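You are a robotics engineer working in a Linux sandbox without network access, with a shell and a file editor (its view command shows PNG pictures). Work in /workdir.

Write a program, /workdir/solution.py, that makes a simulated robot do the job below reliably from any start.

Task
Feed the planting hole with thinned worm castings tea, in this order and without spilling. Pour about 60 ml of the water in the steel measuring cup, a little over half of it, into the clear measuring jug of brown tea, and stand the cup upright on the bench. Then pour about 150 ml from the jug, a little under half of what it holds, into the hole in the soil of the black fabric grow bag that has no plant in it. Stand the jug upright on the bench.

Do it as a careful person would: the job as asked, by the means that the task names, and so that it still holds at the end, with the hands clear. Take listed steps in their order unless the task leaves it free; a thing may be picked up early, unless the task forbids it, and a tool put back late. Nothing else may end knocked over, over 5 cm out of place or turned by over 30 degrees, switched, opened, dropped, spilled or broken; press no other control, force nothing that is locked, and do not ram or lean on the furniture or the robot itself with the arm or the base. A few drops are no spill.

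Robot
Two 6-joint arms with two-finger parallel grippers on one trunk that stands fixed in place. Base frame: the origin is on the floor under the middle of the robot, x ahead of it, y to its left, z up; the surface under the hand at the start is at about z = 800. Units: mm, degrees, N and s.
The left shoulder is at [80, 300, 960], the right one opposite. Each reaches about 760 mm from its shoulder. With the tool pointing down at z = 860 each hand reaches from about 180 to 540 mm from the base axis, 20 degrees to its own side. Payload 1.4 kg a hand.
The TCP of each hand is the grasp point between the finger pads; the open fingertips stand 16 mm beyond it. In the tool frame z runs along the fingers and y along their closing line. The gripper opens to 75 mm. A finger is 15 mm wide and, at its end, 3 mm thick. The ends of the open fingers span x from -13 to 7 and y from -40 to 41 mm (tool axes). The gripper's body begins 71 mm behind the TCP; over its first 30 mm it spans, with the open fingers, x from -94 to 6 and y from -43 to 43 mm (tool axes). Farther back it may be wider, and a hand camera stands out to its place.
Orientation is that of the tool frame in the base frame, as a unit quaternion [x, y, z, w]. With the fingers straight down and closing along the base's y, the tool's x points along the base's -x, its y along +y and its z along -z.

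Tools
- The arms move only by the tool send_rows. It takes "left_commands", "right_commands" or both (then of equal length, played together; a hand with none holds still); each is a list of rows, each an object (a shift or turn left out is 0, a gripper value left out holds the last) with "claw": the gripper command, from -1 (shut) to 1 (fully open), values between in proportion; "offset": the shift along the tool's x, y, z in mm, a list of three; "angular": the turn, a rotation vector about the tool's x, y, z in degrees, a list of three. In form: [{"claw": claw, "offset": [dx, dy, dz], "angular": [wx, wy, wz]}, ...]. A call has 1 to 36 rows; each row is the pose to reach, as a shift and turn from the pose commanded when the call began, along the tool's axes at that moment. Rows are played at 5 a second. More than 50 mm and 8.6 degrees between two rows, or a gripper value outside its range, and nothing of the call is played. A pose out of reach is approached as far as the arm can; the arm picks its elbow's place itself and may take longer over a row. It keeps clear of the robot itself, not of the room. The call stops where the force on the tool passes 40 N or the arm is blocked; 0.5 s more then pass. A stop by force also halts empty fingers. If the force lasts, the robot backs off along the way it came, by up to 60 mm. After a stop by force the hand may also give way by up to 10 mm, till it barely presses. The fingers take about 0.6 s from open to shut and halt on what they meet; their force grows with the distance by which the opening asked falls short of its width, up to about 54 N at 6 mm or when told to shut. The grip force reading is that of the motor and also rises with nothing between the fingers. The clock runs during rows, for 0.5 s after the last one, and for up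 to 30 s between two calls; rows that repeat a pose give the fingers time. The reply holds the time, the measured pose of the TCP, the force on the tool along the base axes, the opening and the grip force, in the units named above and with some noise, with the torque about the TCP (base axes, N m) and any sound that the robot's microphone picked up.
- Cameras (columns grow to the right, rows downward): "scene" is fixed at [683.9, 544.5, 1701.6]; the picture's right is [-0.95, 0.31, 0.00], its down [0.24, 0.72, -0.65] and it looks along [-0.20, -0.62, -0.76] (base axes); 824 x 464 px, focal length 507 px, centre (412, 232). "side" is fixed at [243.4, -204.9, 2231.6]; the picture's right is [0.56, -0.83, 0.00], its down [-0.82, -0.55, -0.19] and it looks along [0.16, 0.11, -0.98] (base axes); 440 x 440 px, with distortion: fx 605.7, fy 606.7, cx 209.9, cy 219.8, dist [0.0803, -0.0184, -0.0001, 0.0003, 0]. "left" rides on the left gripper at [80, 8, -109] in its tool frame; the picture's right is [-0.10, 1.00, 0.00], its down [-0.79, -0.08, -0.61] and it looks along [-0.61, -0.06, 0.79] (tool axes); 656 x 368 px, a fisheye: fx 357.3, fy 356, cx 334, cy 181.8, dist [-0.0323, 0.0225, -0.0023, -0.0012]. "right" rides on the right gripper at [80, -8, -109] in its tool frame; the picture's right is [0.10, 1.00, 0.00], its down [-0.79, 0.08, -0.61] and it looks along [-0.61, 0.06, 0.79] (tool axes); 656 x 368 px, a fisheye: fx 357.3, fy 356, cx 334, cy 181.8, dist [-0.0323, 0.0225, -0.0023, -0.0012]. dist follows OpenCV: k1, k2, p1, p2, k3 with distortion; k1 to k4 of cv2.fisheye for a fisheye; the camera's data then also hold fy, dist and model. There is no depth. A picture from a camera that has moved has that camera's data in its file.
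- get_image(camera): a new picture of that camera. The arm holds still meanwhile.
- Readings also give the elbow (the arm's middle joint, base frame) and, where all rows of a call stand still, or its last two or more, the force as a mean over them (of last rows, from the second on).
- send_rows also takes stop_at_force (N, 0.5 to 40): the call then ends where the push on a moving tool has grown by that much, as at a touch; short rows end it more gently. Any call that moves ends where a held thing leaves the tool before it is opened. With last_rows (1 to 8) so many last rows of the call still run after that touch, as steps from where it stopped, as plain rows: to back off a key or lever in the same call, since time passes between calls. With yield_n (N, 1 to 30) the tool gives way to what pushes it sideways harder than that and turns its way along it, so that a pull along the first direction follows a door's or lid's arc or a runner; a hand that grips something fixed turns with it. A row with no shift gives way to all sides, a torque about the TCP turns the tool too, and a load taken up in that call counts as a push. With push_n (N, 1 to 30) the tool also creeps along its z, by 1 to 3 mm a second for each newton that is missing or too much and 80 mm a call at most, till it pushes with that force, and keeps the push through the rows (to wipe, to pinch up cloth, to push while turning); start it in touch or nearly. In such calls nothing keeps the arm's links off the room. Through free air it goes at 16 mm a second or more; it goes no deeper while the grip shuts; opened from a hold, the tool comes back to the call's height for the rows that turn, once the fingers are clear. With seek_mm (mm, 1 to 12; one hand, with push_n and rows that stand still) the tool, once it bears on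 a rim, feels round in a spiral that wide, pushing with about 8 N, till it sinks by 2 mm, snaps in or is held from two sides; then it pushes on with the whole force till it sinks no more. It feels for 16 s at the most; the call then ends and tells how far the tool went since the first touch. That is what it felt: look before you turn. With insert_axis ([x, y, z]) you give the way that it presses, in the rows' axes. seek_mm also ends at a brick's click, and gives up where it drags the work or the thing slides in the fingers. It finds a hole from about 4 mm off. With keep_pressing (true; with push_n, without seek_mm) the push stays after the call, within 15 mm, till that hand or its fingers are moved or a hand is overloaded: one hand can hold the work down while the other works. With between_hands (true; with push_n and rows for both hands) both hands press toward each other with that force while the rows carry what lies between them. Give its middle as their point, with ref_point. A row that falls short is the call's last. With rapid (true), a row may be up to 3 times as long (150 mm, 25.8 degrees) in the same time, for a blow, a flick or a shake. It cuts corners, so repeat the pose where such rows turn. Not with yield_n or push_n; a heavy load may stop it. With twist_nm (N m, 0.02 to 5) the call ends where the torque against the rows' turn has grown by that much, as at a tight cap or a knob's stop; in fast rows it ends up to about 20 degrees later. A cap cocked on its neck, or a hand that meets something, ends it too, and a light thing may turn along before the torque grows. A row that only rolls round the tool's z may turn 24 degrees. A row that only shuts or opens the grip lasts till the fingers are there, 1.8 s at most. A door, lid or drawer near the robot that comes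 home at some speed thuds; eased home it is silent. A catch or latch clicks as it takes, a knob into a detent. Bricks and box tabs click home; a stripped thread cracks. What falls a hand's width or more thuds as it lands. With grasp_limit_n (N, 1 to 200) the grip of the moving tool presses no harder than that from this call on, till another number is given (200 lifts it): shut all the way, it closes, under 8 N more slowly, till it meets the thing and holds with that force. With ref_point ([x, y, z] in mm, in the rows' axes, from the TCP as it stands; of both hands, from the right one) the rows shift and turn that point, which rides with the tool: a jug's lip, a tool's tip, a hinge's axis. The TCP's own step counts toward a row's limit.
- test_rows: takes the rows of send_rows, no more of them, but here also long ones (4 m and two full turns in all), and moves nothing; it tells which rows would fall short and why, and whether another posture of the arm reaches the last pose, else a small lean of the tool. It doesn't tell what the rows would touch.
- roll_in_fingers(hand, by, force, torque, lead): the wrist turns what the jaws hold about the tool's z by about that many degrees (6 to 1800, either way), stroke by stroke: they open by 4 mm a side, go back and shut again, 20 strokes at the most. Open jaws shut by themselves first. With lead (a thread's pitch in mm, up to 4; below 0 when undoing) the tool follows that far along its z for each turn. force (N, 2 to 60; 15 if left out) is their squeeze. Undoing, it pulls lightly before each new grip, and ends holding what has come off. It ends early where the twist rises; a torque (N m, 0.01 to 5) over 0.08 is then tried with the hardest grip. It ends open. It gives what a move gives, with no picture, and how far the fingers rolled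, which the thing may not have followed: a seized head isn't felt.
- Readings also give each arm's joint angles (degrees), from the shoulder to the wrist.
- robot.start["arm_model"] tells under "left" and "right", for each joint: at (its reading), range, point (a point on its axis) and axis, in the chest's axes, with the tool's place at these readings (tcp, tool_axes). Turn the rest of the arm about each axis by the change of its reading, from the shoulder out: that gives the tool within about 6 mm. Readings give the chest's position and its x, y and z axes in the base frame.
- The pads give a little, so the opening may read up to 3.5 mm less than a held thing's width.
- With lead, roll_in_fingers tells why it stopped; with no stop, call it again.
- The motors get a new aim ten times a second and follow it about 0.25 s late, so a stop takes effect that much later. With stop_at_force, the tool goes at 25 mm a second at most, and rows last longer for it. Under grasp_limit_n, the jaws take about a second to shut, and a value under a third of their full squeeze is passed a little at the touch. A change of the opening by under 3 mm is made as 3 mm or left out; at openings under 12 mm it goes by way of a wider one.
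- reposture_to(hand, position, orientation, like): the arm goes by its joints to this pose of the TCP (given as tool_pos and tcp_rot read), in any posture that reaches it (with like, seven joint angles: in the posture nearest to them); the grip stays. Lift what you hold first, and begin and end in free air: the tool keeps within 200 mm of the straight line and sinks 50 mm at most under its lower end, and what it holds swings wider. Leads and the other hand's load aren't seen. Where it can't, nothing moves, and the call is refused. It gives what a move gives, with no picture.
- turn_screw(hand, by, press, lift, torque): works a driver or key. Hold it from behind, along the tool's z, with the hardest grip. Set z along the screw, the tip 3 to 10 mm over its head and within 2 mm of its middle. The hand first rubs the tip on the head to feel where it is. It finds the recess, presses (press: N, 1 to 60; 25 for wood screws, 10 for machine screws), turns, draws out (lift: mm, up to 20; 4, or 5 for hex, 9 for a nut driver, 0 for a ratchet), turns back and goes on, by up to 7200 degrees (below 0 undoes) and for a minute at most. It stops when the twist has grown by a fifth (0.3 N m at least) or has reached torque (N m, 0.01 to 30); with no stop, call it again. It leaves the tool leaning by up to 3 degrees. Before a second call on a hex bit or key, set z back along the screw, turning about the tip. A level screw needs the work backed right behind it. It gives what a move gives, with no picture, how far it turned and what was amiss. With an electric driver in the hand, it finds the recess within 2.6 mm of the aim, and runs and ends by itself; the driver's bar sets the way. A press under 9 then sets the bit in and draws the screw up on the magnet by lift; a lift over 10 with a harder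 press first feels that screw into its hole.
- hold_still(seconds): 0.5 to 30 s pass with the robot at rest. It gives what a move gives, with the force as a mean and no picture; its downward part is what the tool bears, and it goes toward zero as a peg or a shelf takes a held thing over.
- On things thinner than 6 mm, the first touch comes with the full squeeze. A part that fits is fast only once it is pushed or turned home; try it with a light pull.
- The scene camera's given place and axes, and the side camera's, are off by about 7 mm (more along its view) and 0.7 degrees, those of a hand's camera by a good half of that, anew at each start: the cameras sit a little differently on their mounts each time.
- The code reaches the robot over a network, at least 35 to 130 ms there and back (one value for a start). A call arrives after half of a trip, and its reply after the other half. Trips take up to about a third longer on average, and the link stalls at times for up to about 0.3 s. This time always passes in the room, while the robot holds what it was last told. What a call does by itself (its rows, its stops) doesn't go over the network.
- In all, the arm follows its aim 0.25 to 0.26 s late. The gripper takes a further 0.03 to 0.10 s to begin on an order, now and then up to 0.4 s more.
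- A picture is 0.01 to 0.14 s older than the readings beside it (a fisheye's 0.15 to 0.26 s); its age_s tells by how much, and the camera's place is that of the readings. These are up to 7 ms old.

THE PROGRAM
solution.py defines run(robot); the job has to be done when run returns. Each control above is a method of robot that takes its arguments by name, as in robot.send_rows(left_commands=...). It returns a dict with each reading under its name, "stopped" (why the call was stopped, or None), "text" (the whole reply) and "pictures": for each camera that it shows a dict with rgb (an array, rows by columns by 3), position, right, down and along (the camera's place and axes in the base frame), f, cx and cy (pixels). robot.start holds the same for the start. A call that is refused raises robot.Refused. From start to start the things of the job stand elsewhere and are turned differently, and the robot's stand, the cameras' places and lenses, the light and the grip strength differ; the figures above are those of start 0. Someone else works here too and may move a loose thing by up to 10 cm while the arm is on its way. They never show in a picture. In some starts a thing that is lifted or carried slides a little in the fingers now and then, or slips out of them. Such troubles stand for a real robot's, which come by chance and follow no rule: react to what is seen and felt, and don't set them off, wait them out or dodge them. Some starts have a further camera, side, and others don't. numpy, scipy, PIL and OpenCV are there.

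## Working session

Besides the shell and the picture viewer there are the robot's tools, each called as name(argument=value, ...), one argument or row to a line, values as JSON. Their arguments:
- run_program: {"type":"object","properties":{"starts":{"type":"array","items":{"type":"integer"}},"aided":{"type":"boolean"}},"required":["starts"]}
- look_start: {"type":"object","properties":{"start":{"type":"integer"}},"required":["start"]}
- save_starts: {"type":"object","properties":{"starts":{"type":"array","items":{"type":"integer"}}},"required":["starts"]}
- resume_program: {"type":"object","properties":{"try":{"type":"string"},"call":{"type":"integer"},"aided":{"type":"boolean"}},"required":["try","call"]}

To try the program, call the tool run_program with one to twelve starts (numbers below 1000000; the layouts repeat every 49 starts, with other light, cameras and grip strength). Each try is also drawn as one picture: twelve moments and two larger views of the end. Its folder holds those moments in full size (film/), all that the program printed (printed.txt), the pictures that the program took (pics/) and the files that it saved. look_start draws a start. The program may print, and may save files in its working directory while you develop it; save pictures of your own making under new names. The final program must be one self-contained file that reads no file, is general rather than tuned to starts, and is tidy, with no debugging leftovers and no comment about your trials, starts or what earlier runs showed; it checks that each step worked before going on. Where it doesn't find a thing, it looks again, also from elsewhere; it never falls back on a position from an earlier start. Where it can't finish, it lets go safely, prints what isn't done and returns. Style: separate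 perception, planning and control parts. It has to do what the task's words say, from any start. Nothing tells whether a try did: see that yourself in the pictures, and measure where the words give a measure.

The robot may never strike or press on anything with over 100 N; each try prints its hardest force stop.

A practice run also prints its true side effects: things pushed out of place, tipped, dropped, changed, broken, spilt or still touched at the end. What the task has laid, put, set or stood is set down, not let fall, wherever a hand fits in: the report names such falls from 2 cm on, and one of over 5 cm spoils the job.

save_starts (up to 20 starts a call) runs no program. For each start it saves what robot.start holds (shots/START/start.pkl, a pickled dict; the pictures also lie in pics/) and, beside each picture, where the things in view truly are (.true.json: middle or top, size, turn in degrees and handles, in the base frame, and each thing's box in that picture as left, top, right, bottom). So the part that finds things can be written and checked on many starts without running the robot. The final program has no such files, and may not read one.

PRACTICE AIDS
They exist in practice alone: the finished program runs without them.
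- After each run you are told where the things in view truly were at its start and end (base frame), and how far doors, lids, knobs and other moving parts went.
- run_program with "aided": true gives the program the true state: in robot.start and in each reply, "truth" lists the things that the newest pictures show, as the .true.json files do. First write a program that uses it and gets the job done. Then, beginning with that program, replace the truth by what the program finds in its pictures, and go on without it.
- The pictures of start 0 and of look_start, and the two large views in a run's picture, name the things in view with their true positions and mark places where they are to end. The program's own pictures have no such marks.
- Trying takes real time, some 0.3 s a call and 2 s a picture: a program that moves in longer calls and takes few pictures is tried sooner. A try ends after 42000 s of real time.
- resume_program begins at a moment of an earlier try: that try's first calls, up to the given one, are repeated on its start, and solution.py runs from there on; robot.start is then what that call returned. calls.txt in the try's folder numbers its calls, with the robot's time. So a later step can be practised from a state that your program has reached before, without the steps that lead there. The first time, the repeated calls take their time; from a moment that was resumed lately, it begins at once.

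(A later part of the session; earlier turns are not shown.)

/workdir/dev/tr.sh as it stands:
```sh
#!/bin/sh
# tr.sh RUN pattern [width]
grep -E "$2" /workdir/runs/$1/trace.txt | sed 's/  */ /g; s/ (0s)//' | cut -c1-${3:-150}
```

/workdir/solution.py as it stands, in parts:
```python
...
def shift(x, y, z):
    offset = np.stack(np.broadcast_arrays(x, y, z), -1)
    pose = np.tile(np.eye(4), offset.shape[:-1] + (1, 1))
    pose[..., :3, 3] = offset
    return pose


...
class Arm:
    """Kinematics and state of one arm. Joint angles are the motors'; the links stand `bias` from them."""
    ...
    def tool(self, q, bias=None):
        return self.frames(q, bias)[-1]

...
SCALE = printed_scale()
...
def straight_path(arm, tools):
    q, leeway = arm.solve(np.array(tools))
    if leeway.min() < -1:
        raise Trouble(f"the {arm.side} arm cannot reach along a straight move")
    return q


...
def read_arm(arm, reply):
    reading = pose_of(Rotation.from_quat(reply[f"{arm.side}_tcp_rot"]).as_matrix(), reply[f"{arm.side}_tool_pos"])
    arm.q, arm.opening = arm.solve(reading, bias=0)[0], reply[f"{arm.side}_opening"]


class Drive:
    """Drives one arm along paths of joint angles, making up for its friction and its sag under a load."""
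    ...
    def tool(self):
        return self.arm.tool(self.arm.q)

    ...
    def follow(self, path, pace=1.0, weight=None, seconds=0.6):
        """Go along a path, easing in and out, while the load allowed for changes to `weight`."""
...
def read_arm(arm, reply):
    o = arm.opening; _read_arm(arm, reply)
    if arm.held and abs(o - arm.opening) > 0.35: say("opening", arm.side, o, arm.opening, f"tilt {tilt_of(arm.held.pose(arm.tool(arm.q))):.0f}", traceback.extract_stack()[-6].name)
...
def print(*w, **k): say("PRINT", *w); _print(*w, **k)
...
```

run_program(
  starts=[1,3,8,12,27,34,100,111,122,133],
  aided=true,
)

```text
start 1: the program ran to its end; ended at 726 s after 346 calls; force stops 0; side effects: none; picture: runs/019_start1/film.png
truly, at the start (base frame, mm): measuring cup middle [322.0, -68.0, 826.0], turned 73.0 degrees; measuring jug middle [517.0, -213.0, 872.0], turned 60.0 degrees; potting bench top [760.0, -40.0, 800.0], turned -90.0 degrees; open grow bag middle [500.0, 221.0, 877.0], turned -90.0 degrees; grow bag rim middle [500.0, 220.0, 993.0]; potting scoop middle [635.0, -520.0, 821.0], turned -28.0 degrees
truly, at the end (base frame, mm): measuring cup middle [335.0, -20.0, 826.0], turned 104.0 degrees; measuring jug middle [477.0, -130.0, 872.0], turned 34.0 degrees; potting bench top [760.0, -40.0, 800.0], turned -90.0 degrees; open grow bag middle [500.0, 220.0, 877.0], turned -90.0 degrees; grow bag rim middle [499.0, 220.0, 993.0]
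Water added: 59 ml. Tea poured: 163 ml.
 195.6 ** MOVED measuring cup [322.0, -68.0, 826.0] 73.0 -> [319.0, -61.0, 826.0] 82.0 tilt 2 tcp [262.2, 336.4, 1191.3] [281.5, -
 686.1 ** MOVED measuring jug [470.0, -131.0, 877.0] 29.0 -> [477.0, -130.0, 872.0] 34.0 tilt 0 tcp [479.7, -78.7, 919.4] [279.1, 
slides 0

start 3: the program ran to its end; ended at 816 s after 390 calls; force stops 0; side effects: spilled 7 ml or g; something was spilt; picture: runs/019_start3/film.png
truly, at the start (base frame, mm): measuring cup middle [370.0, -102.0, 826.0], turned 159.0 degrees; measuring jug middle [575.0, -48.0, 872.0], turned -163.0 degrees; potting bench top [810.0, -40.0, 800.0], turned -90.0 degrees; open grow bag middle [550.0, 221.0, 877.0], turned -90.0 degrees; grow bag rim middle [550.0, 220.0, 993.0]; potting scoop middle [685.0, -520.0, 821.0], turned -28.0 degrees; plant label middle [620.0, -665.0, 801.0], turned -75.0 degrees; mycorrhizae pouch middle [809.0, -122.0, 854.0], turned -121.0 degrees
truly, at the end (base frame, mm): measuring cup middle [365.0, -163.0, 826.0], turned 170.0 degrees; measuring jug middle [500.0, -92.0, 872.0], turned -123.0 degrees; potting bench top [810.0, -40.0, 800.0], turned -90.0 degrees; open grow bag middle [550.0, 220.0, 877.0], turned -90.0 degrees; grow bag rim middle [550.0, 220.0, 993.0]
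Held up: the jug has slid in the fingers.
Water added: 59 ml. Tea poured: 191 ml.
 430.6 ** MOVED measuring jug [521.0, -106.0, 883.0] -103.0 -> [516.0, -111.0, 875.0] -104.0 tilt 3 tcp [260.6, 335.4, 1192.6] [55
 769.5 ** MOVED measuring jug [502.0, -97.0, 892.0] -106.0 -> [492.0, -88.0, 877.0] -106.0 tilt 4 tcp [454.3, -116.8, 943.9] [283.
 772.3 ** MOVED measuring jug [492.0, -88.0, 877.0] -106.0 -> [500.0, -92.0, 872.0] -123.0 tilt 0 tcp [460.7, -121.8, 951.1] [283.
slides 2

start 8: the program ran to its end; ended at 1710 s after 790 calls; force stops 0; side effects: spilled 54 ml or g; something was spilt; picture: runs/019_start8/film.png
truly, at the start (base frame, mm): measuring cup middle [335.0, -126.0, 826.0], turned -55.0 degrees; measuring jug middle [535.0, -104.0, 872.0], turned -97.0 degrees; potting bench top [760.0, -40.0, 800.0], turned -90.0 degrees; open grow bag middle [500.0, 221.0, 877.0], turned -90.0 degrees; potting scoop middle [635.0, -520.0, 821.0], turned -28.0 degrees; grow bag rim middle [500.0, 220.0, 993.0]; mycorrhizae pouch middle [759.0, -122.0, 854.0], turned -121.0 degrees; plant label middle [570.0, -665.0, 801.0], turned -75.0 degrees; pouch top middle [819.0, -157.0, 927.0]
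truly, at the end (base frame, mm): measuring cup middle [375.0, -198.0, 826.0], turned -78.0 degrees; measuring jug middle [535.0, -104.0, 872.0], turned -97.0 degrees; potting bench top [760.0, -40.0, 800.0], turned -90.0 degrees; open grow bag middle [500.0, 220.0, 877.0], turned -90.0 degrees; grow bag rim middle [500.0, 220.0, 993.0]
Held up: the cup does not show where it was.
Held up: the cup has slid in the fingers.
Held up: the right arm was stopped: stopped in row 14 (right hand): the held thing left the tool; the commanded pose is now the measured one.
Held up: the cup has slid in the fingers.
Held up: the right arm was stopped: stopped in row 6 (right hand): the held thing left the tool; the commanded pose is now the measured one.
Held up: the right arm was stopped: stopped in row 10 (right hand): the held thing left the tool; the commanded pose is now the measured one.
Held up: the right arm cannot reach along a straight move.
Held up: the cup has slid in the fingers.
Held up: the right arm cannot reach along a straight move.
Not done: adding the water to the tea and standing the cup; pouring the tea into the hole and standing the jug.
Water added: 14 ml. Tea poured: 0 ml.
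 233.7 ** MOVED measuring cup [335.0, -126.0, 826.0] -55.0 -> [332.0, -124.0, 826.0] -62.0 tilt 1 tcp [261.8, 334.5, 1193.2] [344.
 347.6 ** MOVED measuring cup [348.0, -145.0, 826.0] -100.0 -> [348.0, -142.0, 826.0] -107.0 tilt 0 tcp [261.7, 334.5, 1191.0] [38
 351.6 !! [('stopped', 'stopped in row 14 (right hand): the held thing left the tool; the commanded pose is now the measured one')
slides 3

start 12: the program ran to its end; ended at 1633 s after 616 calls; force stops 0; side effects: spilled 35 ml or g; measuring jug is still touched; measuring jug was dropped, not set down; something was spilt; picture: runs/019_start12/film.png
truly, at the start (base frame, mm): measuring cup middle [372.0, -186.0, 826.0], turned 150.0 degrees; measuring jug middle [591.0, -183.0, 872.0], turned 84.0 degrees; potting bench top [810.0, -90.0, 800.0], turned -90.0 degrees; open grow bag middle [550.0, 171.0, 877.0], turned -90.0 degrees; grow bag rim middle [550.0, 170.0, 993.0]; potting scoop middle [685.0, -570.0, 821.0], turned -28.0 degrees; mycorrhizae pouch middle [809.0, -172.0, 854.0], turned -121.0 degrees
truly, at the end (base frame, mm): measuring cup middle [370.0, -321.0, 826.0], turned 161.0 degrees; measuring jug middle [213.0, -134.0, 853.0], turned -117.0 degrees; potting bench top [810.0, -90.0, 800.0], turned -90.0 degrees; open grow bag middle [550.0, 170.0, 877.0], turned -90.0 degrees; grow bag rim middle [550.0, 170.0, 993.0]
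Held up: the left arm was stopped: stopped in row 16 (left hand): the held thing left the tool; the commanded pose is now the measured one.
Held up: the jug was not found standing on the bench.
Held up: the jug was not found standing on the bench.
Held up: the jug was not found standing on the bench.
Held up: the jug was not found standing on the bench.
Held up: the jug was not found standing on the bench.
Held up: the jug was not found standing on the bench.
Held up: the jug was not found standing on the bench.
Held up: the jug was not found standing on the bench.
Not done: pouring the tea into the hole and standing the jug.
Water added: 59 ml. Tea poured: 0 ml.
 568.3 !! [('stopped', 'stopped in row 16 (left hand): the held thing left the tool; the commanded pose is now the measured one')]
slides 2

start 27: the program ran to its end; ended at 752 s after 354 calls; force stops 0; side effects: none; picture: runs/019_start27/film.png
truly, at the start (base frame, mm): measuring cup middle [358.0, -233.0, 826.0], turned 134.0 degrees; measuring jug middle [545.0, -156.0, 872.0], turned -86.0 degrees; potting bench top [810.0, -90.0, 800.0], turned -90.0 degrees; open grow bag middle [550.0, 171.0, 877.0], turned -90.0 degrees; grow bag rim middle [550.0, 170.0, 993.0]; potting scoop middle [685.0, -570.0, 821.0], turned -28.0 degrees; mycorrhizae pouch middle [809.0, -172.0, 854.0], turned -121.0 degrees
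truly, at the end (base frame, mm): measuring cup middle [361.0, -252.0, 826.0], turned 119.0 degrees; measuring jug middle [422.0, -107.0, 872.0], turned -99.0 degrees; potting bench top [810.0, -90.0, 800.0], turned -90.0 degrees; open grow bag middle [550.0, 170.0, 877.0], turned -90.0 degrees; grow bag rim middle [549.0, 170.0, 993.0]
Water added: 56 ml. Tea poured: 131 ml.
 144.7 ** MOVED measuring cup [358.0, -233.0, 826.0] 134.0 -> [361.0, -235.0, 826.0] 143.0 tilt 1 tcp [261.1, 336.0, 1192.2] [402.
 312.4 ** MOVED measuring cup [354.0, -255.0, 825.0] 129.0 -> [361.0, -252.0, 826.0] 119.0 tilt 0 tcp [263.9, 337.3, 1195.4] [393.
 678.7 ** MOVED measuring jug [433.0, -113.0, 887.0] -103.0 -> [426.0, -107.0, 875.0] -103.0 tilt 4 tcp [400.0, -125.7, 933.8] [20
slides 3

start 34: the program ran to its end; ended at 797 s after 358 calls; force stops 0; side effects: none; picture: runs/019_start34/film.png
truly, at the start (base frame, mm): measuring cup middle [336.0, -95.0, 826.0], turned -59.0 degrees; measuring jug middle [581.0, -162.0, 872.0], turned -42.0 degrees; potting bench top [810.0, -40.0, 800.0], turned -90.0 degrees; open grow bag middle [550.0, 221.0, 877.0], turned -90.0 degrees; grow bag rim middle [550.0, 220.0, 993.0]; potting scoop middle [685.0, -520.0, 821.0], turned -28.0 degrees; plant label middle [620.0, -665.0, 801.0], turned -75.0 degrees
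truly, at the end (base frame, mm): measuring cup middle [389.0, -54.0, 826.0], turned -58.0 degrees; measuring jug middle [387.0, -234.0, 872.0], turned 5.0 degrees; potting bench top [810.0, -40.0, 800.0], turned -90.0 degrees; open grow bag middle [550.0, 220.0, 877.0], turned -90.0 degrees; grow bag rim middle [549.0, 220.0, 993.0]
Held up: the jug has slid in the fingers.
Water added: 56 ml. Tea poured: 217 ml.
 309.9 ** MOVED measuring cup [386.0, -65.0, 823.0] -65.0 -> [389.0, -54.0, 826.0] -58.0 tilt 1 tcp [262.9, 335.6, 1193.7] [404.6,
 645.3 ** MOVED measuring jug [385.0, -207.0, 884.0] 34.0 -> [384.0, -236.0, 875.0] 2.0 tilt 3 tcp [379.3, -167.2, 948.9] [260.7, 
 784.7 !! [('right hand out of reach, approached as far as the arm can', "row 9 (row 9: the arm would meet the robot's body; short
slides 1

start 100: the program ran to its end; ended at 735 s after 355 calls; force stops 0; side effects: none; picture: runs/019_start100/film.png
truly, at the start (base frame, mm): measuring cup middle [413.0, -133.0, 826.0], turned -25.0 degrees; measuring jug middle [586.0, -215.0, 872.0], turned 96.0 degrees; potting bench top [860.0, -90.0, 800.0], turned -90.0 degrees; open grow bag middle [600.0, 171.0, 877.0], turned -90.0 degrees; grow bag rim middle [600.0, 170.0, 993.0]; potting scoop middle [735.0, -570.0, 821.0], turned -28.0 degrees
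truly, at the end (base frame, mm): measuring cup middle [445.0, -341.0, 826.0], turned -32.0 degrees; measuring jug middle [487.0, -164.0, 872.0], turned -147.0 degrees; potting bench top [860.0, -90.0, 800.0], turned -90.0 degrees; open grow bag middle [600.0, 170.0, 877.0], turned -90.0 degrees; grow bag rim middle [599.0, 170.0, 993.0]
Water added: 59 ml. Tea poured: 138 ml.
 151.0 ** MOVED measuring cup [413.0, -133.0, 826.0] -25.0 -> [417.0, -136.0, 828.0] -35.0 tilt 1 tcp [261.4, 336.1, 1193.7] [396.
 311.7 ** MOVED measuring cup [445.0, -338.0, 835.0] -29.0 -> [445.0, -341.0, 826.0] -32.0 tilt 0 tcp [261.5, 337.3, 1191.9] [424.
slides 0

start 111: the program ran to its end; ended at 722 s after 361 calls; force stops 0; side effects: none; picture: runs/019_start111/film.png
truly, at the start (base frame, mm): measuring cup middle [387.0, -215.0, 826.0], turned -75.0 degrees; measuring jug middle [569.0, -127.0, 872.0], turned -85.0 degrees; potting bench top [760.0, -40.0, 800.0], turned -90.0 degrees; open grow bag middle [500.0, 221.0, 877.0], turned -90.0 degrees; potting scoop middle [635.0, -520.0, 821.0], turned -28.0 degrees; grow bag rim middle [500.0, 220.0, 993.0]; mycorrhizae pouch middle [759.0, -122.0, 854.0], turned -121.0 degrees; plant label middle [570.0, -665.0, 801.0], turned -75.0 degrees; pouch top middle [819.0, -157.0, 927.0]
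truly, at the end (base frame, mm): measuring cup middle [363.0, -229.0, 826.0], turned -81.0 degrees; measuring jug middle [475.0, -80.0, 872.0], turned -104.0 degrees; potting bench top [760.0, -40.0, 800.0], turned -90.0 degrees; open grow bag middle [500.0, 220.0, 877.0], turned -90.0 degrees; grow bag rim middle [499.0, 220.0, 993.0]
Water added: 56 ml. Tea poured: 158 ml.
 675.3 ** MOVED measuring jug [489.0, -90.0, 891.0] -104.0 -> [477.0, -81.0, 875.0] -104.0 tilt 3 tcp [444.4, -101.7, 924.5] [283.
slides 0

start 122: the program ran to its end; ended at 949 s after 492 calls; force stops 0; side effects: none; picture: runs/019_start122/film.png
truly, at the start (base frame, mm): measuring cup middle [406.0, -117.0, 826.0], turned 119.0 degrees; measuring jug middle [599.0, -81.0, 872.0], turned 133.0 degrees; potting bench top [860.0, -40.0, 800.0], turned -90.0 degrees; open grow bag middle [600.0, 221.0, 877.0], turned -90.0 degrees; grow bag rim middle [600.0, 220.0, 993.0]; potting scoop middle [735.0, -520.0, 821.0], turned -28.0 degrees
truly, at the end (base frame, mm): measuring cup middle [468.0, -291.0, 826.0], turned 115.0 degrees; measuring jug middle [439.0, -115.0, 872.0], turned -136.0 degrees; potting bench top [860.0, -40.0, 800.0], turned -90.0 degrees; open grow bag middle [600.0, 219.0, 877.0], turned -90.0 degrees; grow bag rim middle [599.0, 219.0, 993.0]
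Held up: the right arm cannot reach along a straight move.
Water added: 58 ml. Tea poured: 159 ml.
 151.7 ** MOVED measuring cup [406.0, -117.0, 826.0] 119.0 -> [407.0, -123.0, 826.0] 133.0 tilt 1 tcp [262.1, 337.0, 1193.8] [448.
 321.7 ** MOVED measuring cup [412.0, -128.0, 871.0] 132.0 -> [452.0, -109.0, 826.0] 97.0 tilt 0 tcp [262.7, 336.1, 1194.0] [449.4
 381.6 ** MOVED measuring cup [452.0, -109.0, 826.0] 97.0 -> [447.0, -104.0, 826.0] 108.0 tilt 0 tcp [261.1, 335.5, 1194.2] [427.7
slides 5

start 133: the program ran to its end; ended at 756 s after 372 calls; force stops 0; side effects: none; picture: runs/019_start133/film.png
truly, at the start (base frame, mm): measuring cup middle [414.0, -219.0, 826.0], turned -72.0 degrees; measuring jug middle [584.0, -242.0, 872.0], turned -78.0 degrees; potting bench top [810.0, -140.0, 800.0], turned -90.0 degrees; open grow bag middle [550.0, 121.0, 877.0], turned -90.0 degrees; grow bag rim middle [550.0, 120.0, 993.0]; mycorrhizae pouch middle [809.0, -222.0, 854.0], turned -121.0 degrees; potting scoop middle [685.0, -620.0, 821.0], turned -28.0 degrees
truly, at the end (base frame, mm): measuring cup middle [384.0, -342.0, 826.0], turned -99.0 degrees; measuring jug middle [378.0, -129.0, 872.0], turned -70.0 degrees; potting bench top [810.0, -140.0, 800.0], turned -90.0 degrees; open grow bag middle [550.0, 120.0, 877.0], turned -90.0 degrees; grow bag rim middle [549.0, 120.0, 993.0]
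Water added: 61 ml. Tea poured: 149 ml.
 693.9 ** MOVED measuring jug [387.0, -138.0, 901.0] -87.0 -> [380.0, -133.0, 891.0] -87.0 tilt 2 tcp [351.2, -162.7, 943.5] [509.
 696.5 ** MOVED measuring jug [380.0, -133.0, 891.0] -87.0 -> [378.0, -129.0, 872.0] -70.0 tilt 0 tcp [356.4, -166.7, 949.9] [509.
slides 0
```

```bash
cd /workdir && dev/tr.sh 019_start8 "opening|PRINT|feel|take|grip  right [0-9]\.|grip  right 1|lifted|down|record|recount" 125 | sed 's/TRUE.*//; s/Held up: //' | head -70
```

```text
 162.3 PRINT the cup does not show where it was.
 233.7 grip right 8.1 
 238.5 opening right 8.1 3.8 tilt 0 slide
 238.5 PRINT the cup has slid in the fingers.
 273.1 feel [0, 1, 0, 5, 13]
 273.1 down pic 26 open 3.8 ERR top [ 1.4 15.3 -19.9] rot [ -0.4 1.9 -19.9] tilt 0
 279.7 set_down [ 348.2 -120. ] yaw -80 (2s)
 347.6 grip right 8.4 
 351.6 opening right 8.4 0.0 tilt 2 slide
 353.8 PRINT the right arm was stopped: stopped in row 14 (right hand): the held thing left the tool; the commanded 
 353.8 down pic 33 open 0.0 ERR top [ -1.6 8.3 -51.7] rot [ -0. 1.5 -27.3] tilt 0
 425.9 grip right 7.8 
 430.8 opening right 7.8 6.5 tilt 1 slide
 432.2 lifted pic 41 open 6.5 ERR top [-15.7 -2.1 8.4] rot [ 3.4 -7.9 4.2] tilt 5
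 432.2 take right cup grip az 47 lean 49 q [ 31. -3.4 136.2 4.2 10.5 17.8] (3s)
 455.8 opening right 6.5 5.4 tilt 12 move
 459.9 record cup done 0.0 lag 0.0
 491.6 record cup done 41.2 lag 0.5
 491.6 PRINT the cup has slid in the fingers.
 510.4 opening right 5.1 4.6 tilt 1 move
 532.7 feel [0, 1, 1, 1, 1, 1, 3, 10]
 532.7 down pic 54 open 4.6 ERR top [-10.1 2.7 8.1] rot [ 1. -0.7 -0.1] tilt 3
 539.5 set_down [378.1 -90. ] yaw -140 (2s)
 597.6 grip right 6.8 
 603.8 lifted pic 61 open 6.5 ERR top [-6.8 6.7 2.5] rot [ 1. -2.8 0.6] tilt 1
 603.8 take right cup grip az 55 lean 47 q [ 34.2 -0. 132.4 7.2 18. 26.3] (3s)
 632.2 ** SLID cup [-28.1 14. 95.3] [-13.1 -1.7 -9.7] opening 0.0
 632.2 opening right 6.5 0.0 tilt 1 move
 634.4 PRINT the right arm was stopped: stopped in row 6 (right hand): the held thing left the tool; the commanded p
 634.4 down pic 65 open 0.0 ERR top [-25.7 10.2 -94.7] rot [ -1.3 -0.4 -15.9] tilt 0
 707.1 grip right 5.1 
 718.0 lifted pic 72 open 5.1 ERR top [-1.8 1.4 2. ] rot [-0.3 1.3 1.2] tilt 2
 718.0 take right cup grip az -45 lean 32 q [ 39.7 7. 120.6 19.1 -12.9 -16.8] (4s)
 740.3 ** SLID cup [-136.8 181.4 27.5] [ 65.9 50.9 114.2] opening 0.0
 740.3 opening right 5.1 0.0 tilt 2 move
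 742.4 ** SLID cup [ 44. -101.3 132.2] [-37.4 -24.4 2.1] opening 0.0
 742.4 PRINT the right arm was stopped: stopped in row 10 (right hand): the held thing left the tool; the commanded 
 742.4 down pic 75 open 0.0 ERR top [ -13.8 -72.7 -157. ] rot [ -0.9 -1.7 120.7] tilt 0
 838.4 grip right 7.3 
 847.5 lifted pic 83 open 7.3 ERR top [-13.2 3.2 3.5] rot [ 2.2 -1. -13.9] tilt 2
 847.5 take right cup grip az -65 lean 44 q [ 28.2 -0.4 133.1 5.8 15.5 23.3] (4s)
 878.0 record cup done 41.2 lag 0.5
 909.2 record cup done 41.5 lag 2.0
 943.5 record cup done 42.1 lag 8.2
 980.8 record cup done 42.4 lag 14.7
1029.7 record cup done 17.2 lag 28.0
1070.0 record cup done 17.6 lag 41.3
1116.8 record cup done 14.0 lag 55.6
1139.2 opening right 7.0 6.5 tilt 13 h
1139.2 PRINT the right arm cannot reach along a straight move.
1181.1 feel [1, -1, -1, -1, 0, -1, 6, 13]
1181.1 down pic 124 open 6.2 ERR top [-19.6 6.5 7.7] rot [ 4.7 -10.7 -36.7] tilt 14
1187.6 set_down [ 378. -150.] yaw -40 (2s)
1267.0 grip right 7.6 
1271.7 opening right 7.6 4.3 tilt 1 slide
1274.6 PRINT the cup has slid in the fingers.
1314.9 feel [5, 4, 4, 5, 9]
1314.9 down pic 134 open 4.3 ERR top [ 7.3 4.8 -16.8] rot [ -0.1 1.2 -22.8] tilt 0
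1321.5 set_down [ 378.1 -150. ] yaw -80 (2s)
1404.0 grip right 7.3 
1411.7 lifted pic 142 open 7.3 ERR top [-5.8 -0.3 3.6] rot [ 2.2 -1.2 3.5] tilt 2
1411.7 take right cup grip az 58 lean 46 q [ 13.2 2.7 130.1 5.8 -21.5 -15.5] (4s)
1435.6 opening right 7.3 6.5 tilt 12 move
1441.1 record cup done 14.0 lag 55.6
1472.2 record cup done 14.3 lag 7.6
1507.2 record cup done 14.1 lag 21.6
1524.7 opening right 6.2 5.4 tilt 70 h
1534.1 record cup done 13.4 lag 34.2
1578.7 record cup done 13.8 lag 48.4
1625.6 record cup done 14.3 lag 62.4
```

```bash
cd /workdir && for s in 1 3 12 27 34 100 111 122 133; do echo "== $s"; dev/tr.sh 019_start$s " opening (left|right)|feel| down " 90 | sed 's/ pic [0-9]*//; s/ERR top//; s/ rot.*tilt/ tilt/; s/opening //' | tr '\n' ';'; echo; done
```

```text
== 1
 350.9 feel [0, 0, 0, 1, 1, 0, 4, 11]; 350.9 down open 4.8  [ 3. -2.4 4.4] tilt 0; 463.0 feel [4, 5, 2, 2, 2, 3, 8]; 463.0 down open 4.8  [ 7.9 13.3 3.8] tilt 3; 552.7 left 7.3 6.4 tilt 13 move; 681.3 feel [0, 1, 0, 3, 4, 6, 13]; 681.3 down open 6.2  [-11.7 14.3 -0.3] tilt 5;
== 3
 163.5 right 8.6 5.7 tilt 0 slide; 324.0 feel [-1, -1, -2, -2, -1, -1, 4, 11]; 324.0 down open 5.2  [-5.7 14.6 10.7] tilt 18; 400.2 right 8.0 6.9 tilt 1 slide; 411.8 right 6.9 6.3 tilt 1 move; 428.9 feel [7]; 428.9 down open 6.3  [20.1 5.2 -9.7] tilt 2; 506.9 left 7.8 4.2 tilt 0 slide; 542.4 feel [1, 1, 1, 3, 5, 3, 8]; 542.4 down open 4.0  [7. 6.4 5.5] tilt 4; 632.0 left 7.8 6.9 tilt 1 slide; 657.7 left 6.9 6.5 tilt 40 move; 669.6 left 6.3 5.5 tilt 59 h; 680.9 left 5.5 5.0 tilt 1 move; 767.7 feel [7, 6, 7]; 767.7 down open 4.8  [5.8 6.1 3.8] tilt 1;
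== 12
 212.6 right 8.4 6.0 tilt 31 h; 214.1 right 6.0 5.6 tilt 31 h; 339.7 feel [-1, -1, -1, -1, 0, -1, 4, 11]; 339.7 down open 5.4  [ 3.2 -3.4 5.1] tilt 1; 466.4 feel [6, 5, 6, 6, 7, 7, 10]; 466.4 down open 5.6  [ 8. -1.7 -0. ] tilt 0; 550.2 left 8.0 7.6 tilt 0 slide; 568.3 left 7.6 0.0 tilt 23 move; 572.5 down open 0.0  [-231.5 -58. -293.4] tilt 27;
== 27
 149.4 right 7.5 6.4 tilt 1 slide; 285.9 right 6.1 5.5 tilt 0 move; 307.7 feel [4, 5, 4, 3, 4, 3, 8]; 307.7 down open 5.5  [-28.8 13.3 8.3] tilt 15; 440.7 feel [3, 2, 1, 0, 0, 1, 6, 14]; 440.7 down open 6.4  [-12.8 5.3 4.6] tilt 3; 532.3 left 8.4 7.0 tilt 1 slide; 558.6 left 6.7 6.1 tilt 50 h; 592.8 left 5.8 7.0 tilt 0 move; 613.7 left 7.0 6.1 tilt 40 move; 649.7 left 5.8 6.7 tilt 22 move; 676.9 feel [4, 9]; 676.9 down open 6.7  [-16. 5.3 2.6] tilt 2;
== 34
 187.0 right 7.8 5.6 tilt 1 slide; 208.5 right 5.6 5.0 tilt 12 move; 305.4 feel [1, 1, 1, 1, 1, 1, 2, 10]; 305.4 down open 5.0  [ 8.3 -39.9 16.5] tilt 23; 419.1 feel [1, 3, 3, 3, 2, 0, 2, 9]; 419.1 down open 5.3  [-4.2 -2.2 10.3] tilt 3; 504.1 left 7.1 5.6 tilt 11 move; 577.9 left 5.0 4.3 tilt 57 h; 641.0 feel [2, 2, 1, 4, 11]; 641.0 down open 3.4  [-18.3 3.1 -10.7] tilt 14;
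== 100
 307.4 feel [0, 1, -1, 0, 0, 0, 5, 13]; 307.4 down open 6.5  [-18. -19.7 8.2] tilt 10; 444.0 right 8.0 7.6 tilt 1 slide; 444.0 feel [5, 7, 4, 5, 6, 7, 12]; 444.0 down open 7.6  [-1.2 -9.5 0.3] tilt 2; 681.9 feel [6, 6, 6, 7, 5, 6, 9]; 681.9 down open 7.6  [-1.3 -6.7 3.2] tilt 1;
== 111
 148.6 right 7.8 5.5 tilt 0 slide; 316.6 feel [0, 1, 0, 1, 1, 1, 4, 11]; 316.6 down open 5.2  [ 6.7 -6.3 6.2] tilt 1; 409.5 right 7.4 6.9 tilt 1 slide; 436.9 feel [1, -1, -3, -2, -1, 6, 14]; 436.9 down open 7.0  [ 1.9 1.7 -3. ] tilt 1; 673.6 feel [4, 2, 9]; 673.6 down open 6.7  [0.9 2. 6.1] tilt 1;
== 122
 317.4 feel [8]; 317.4 down open 7.0  [-1.1 22.4 9.5] tilt 9; 581.4 feel [0, 1, 1, 0, 1, 1, 2, 10]; 581.4 down open 6.8  [12.2 -3.5 9.7] tilt 10; 692.3 feel [8]; 692.3 down open 7.9  [14.8 14.7 3.5] tilt 3; 900.1 feel [6, 7]; 900.1 down open 7.0  [ 6.3 12.6 6.2] tilt 2;
== 133
 351.7 feel [-2, 0, -1, -1, -1, -1, -1, 7]; 351.7 down open 5.0  [-18.5 -0.7 10. ] tilt 2; 474.2 feel [0, 3, 2, 4, 1, 2, 3, 8]; 474.2 down open 5.5  [-17.4 -5.1 11.4] tilt 4; 552.1 left 8.1 7.6 tilt 1 slide; 578.6 left 7.2 6.8 tilt 52 h; 635.7 left 6.9 6.5 tilt 54 h; 692.1 feel [5, 7]; 692.1 down open 6.6  [-16.8 -4.3 2.9] tilt 1;
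```

```bash
cd /workdir
cat > dev/x2.py <<'E'

def run(robot):
    a = Arm("right"); read_arm(a, robot.start); d = Drive(robot, a)
    def show(tag):
        r = robot.hold_still(seconds=0.5); read_arm(a, r)
        t = [t for t in r.get("truth", []) if t["name"] == "measuring cup"]
        print(tag, r["right_tool_pos"][2], r["right_opening"], r["right_grip_force"], *[(x["foot_top_z"], x["yaw"], x["tilt"]) for x in t])
    robot.get_image(camera="right")
    robot.send_rows(right_commands=[{"claw": -1}] * 3, grasp_limit_n=12); show("start")
    base = a.tool(a.q)
    for h in (20, 36, 42, 48, 54, 70, 100):
        try: d.follow(straight_path(a, [shift(0, 0, h) @ base]), seconds=0.8)
        except Trouble as e: print(e)
        show(h)
E
cat src/[a-f]_*.py dev/x2.py > solution.py
```

```text
(no output)
```

resume_program(
  try="runs/017_start1",
  call=70,
  aided=true,
)

```text
start 1: the program ran to its end; ended at 219 s after 18 calls; force stops 0; side effects: none; picture: runs/020_start1/film.png
truly, at the start (base frame, mm): measuring cup middle [322.0, -68.0, 826.0], turned 73.0 degrees; measuring jug middle [517.0, -213.0, 872.0], turned 60.0 degrees; potting bench top [760.0, -40.0, 800.0], turned -90.0 degrees; open grow bag middle [500.0, 221.0, 877.0], turned -90.0 degrees; grow bag rim middle [500.0, 220.0, 993.0]; potting scoop middle [635.0, -520.0, 821.0], turned -28.0 degrees
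truly, at the end (base frame, mm): measuring cup middle [288.0, -59.0, 826.0], turned 112.0 degrees; measuring jug middle [517.0, -213.0, 872.0], turned 60.0 degrees; potting bench top [760.0, -40.0, 800.0], turned -90.0 degrees; open grow bag middle [500.0, 221.0, 877.0], turned -90.0 degrees; grow bag rim middle [500.0, 220.0, 993.0]
start 844.8 5.6 14.0 ([797.0, 854.0], 81.0, 2)
20 862.3 5.6 14.1 ([813.0, 871.0], 81.0, 2)
36 877.3 5.6 14.1 ([828.0, 886.0], 81.0, 2)
42 884.0 5.6 13.8 ([835.0, 893.0], 81.0, 2)
the right arm was stopped: stopped in row 4 (right hand): the held thing left the tool; the commanded pose is now the measured one
48 894.4 0.0 23.9 ([800.0, 852.0], 112.0, 0)
54 896.6 0.0 23.6 ([800.0, 852.0], 112.0, 0)
70 914.3 0.0 23.6 ([800.0, 852.0], 112.0, 0)
100 944.2 0.0 23.4 ([800.0, 852.0], 112.0, 0)
```

```bash
cd /workdir && ls && wc -l src/* dev/* && cat dev/build.sh
```

```text
dev
pics
runs
shots
solution.py
src
start0
   119 src/a_geometry.py
    86 src/b_robot.py
   107 src/c_shapes.py
   510 src/d_perception.py
   503 src/e_planning.py
   243 src/f_control.py
   355 src/g_job.py
    31 dev/armfit.py
     3 dev/build.sh
    11 dev/crops.py
    40 dev/data.py
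    22 dev/e1.py
    20 dev/e2.py
    23 dev/e3.py
    21 dev/e4.py
     5 dev/filmcrop.py
    62 dev/fit.py
   141 dev/hooks.py
    17 dev/levels.py
   141 dev/lib0.py
     9 dev/load.py
     6 dev/logs.py
    34 dev/marks.py
    14 dev/mont.py
    13 dev/pick.py
     7 dev/show.py
     6 dev/sub.py
    14 dev/summ.py
    11 dev/t_cupcal.py
    17 dev/t_held.py
    21 dev/t_hover.py
    17 dev/t_marks0.py
    14 dev/t_marks1.py
    15 dev/t_marks2.py
    11 dev/t_marks3.py
    26 dev/t_plan.py
    14 dev/t_plan2.py
    27 dev/t_yaw.py
     3 dev/tr.sh
    19 dev/util.py
    31 dev/x1.py
    14 dev/x2.py
    10 dev/zoom.py
  2813 total
#!/bin/sh
cd /workdir; if [ "$1" = final ]; then cat src/[a-z]_*.py > solution.py; else cat src/[a-z]_*.py dev/hooks.py > solution.py; fi
python3 -c "import ast;ast.parse(open('solution.py').read())"
```

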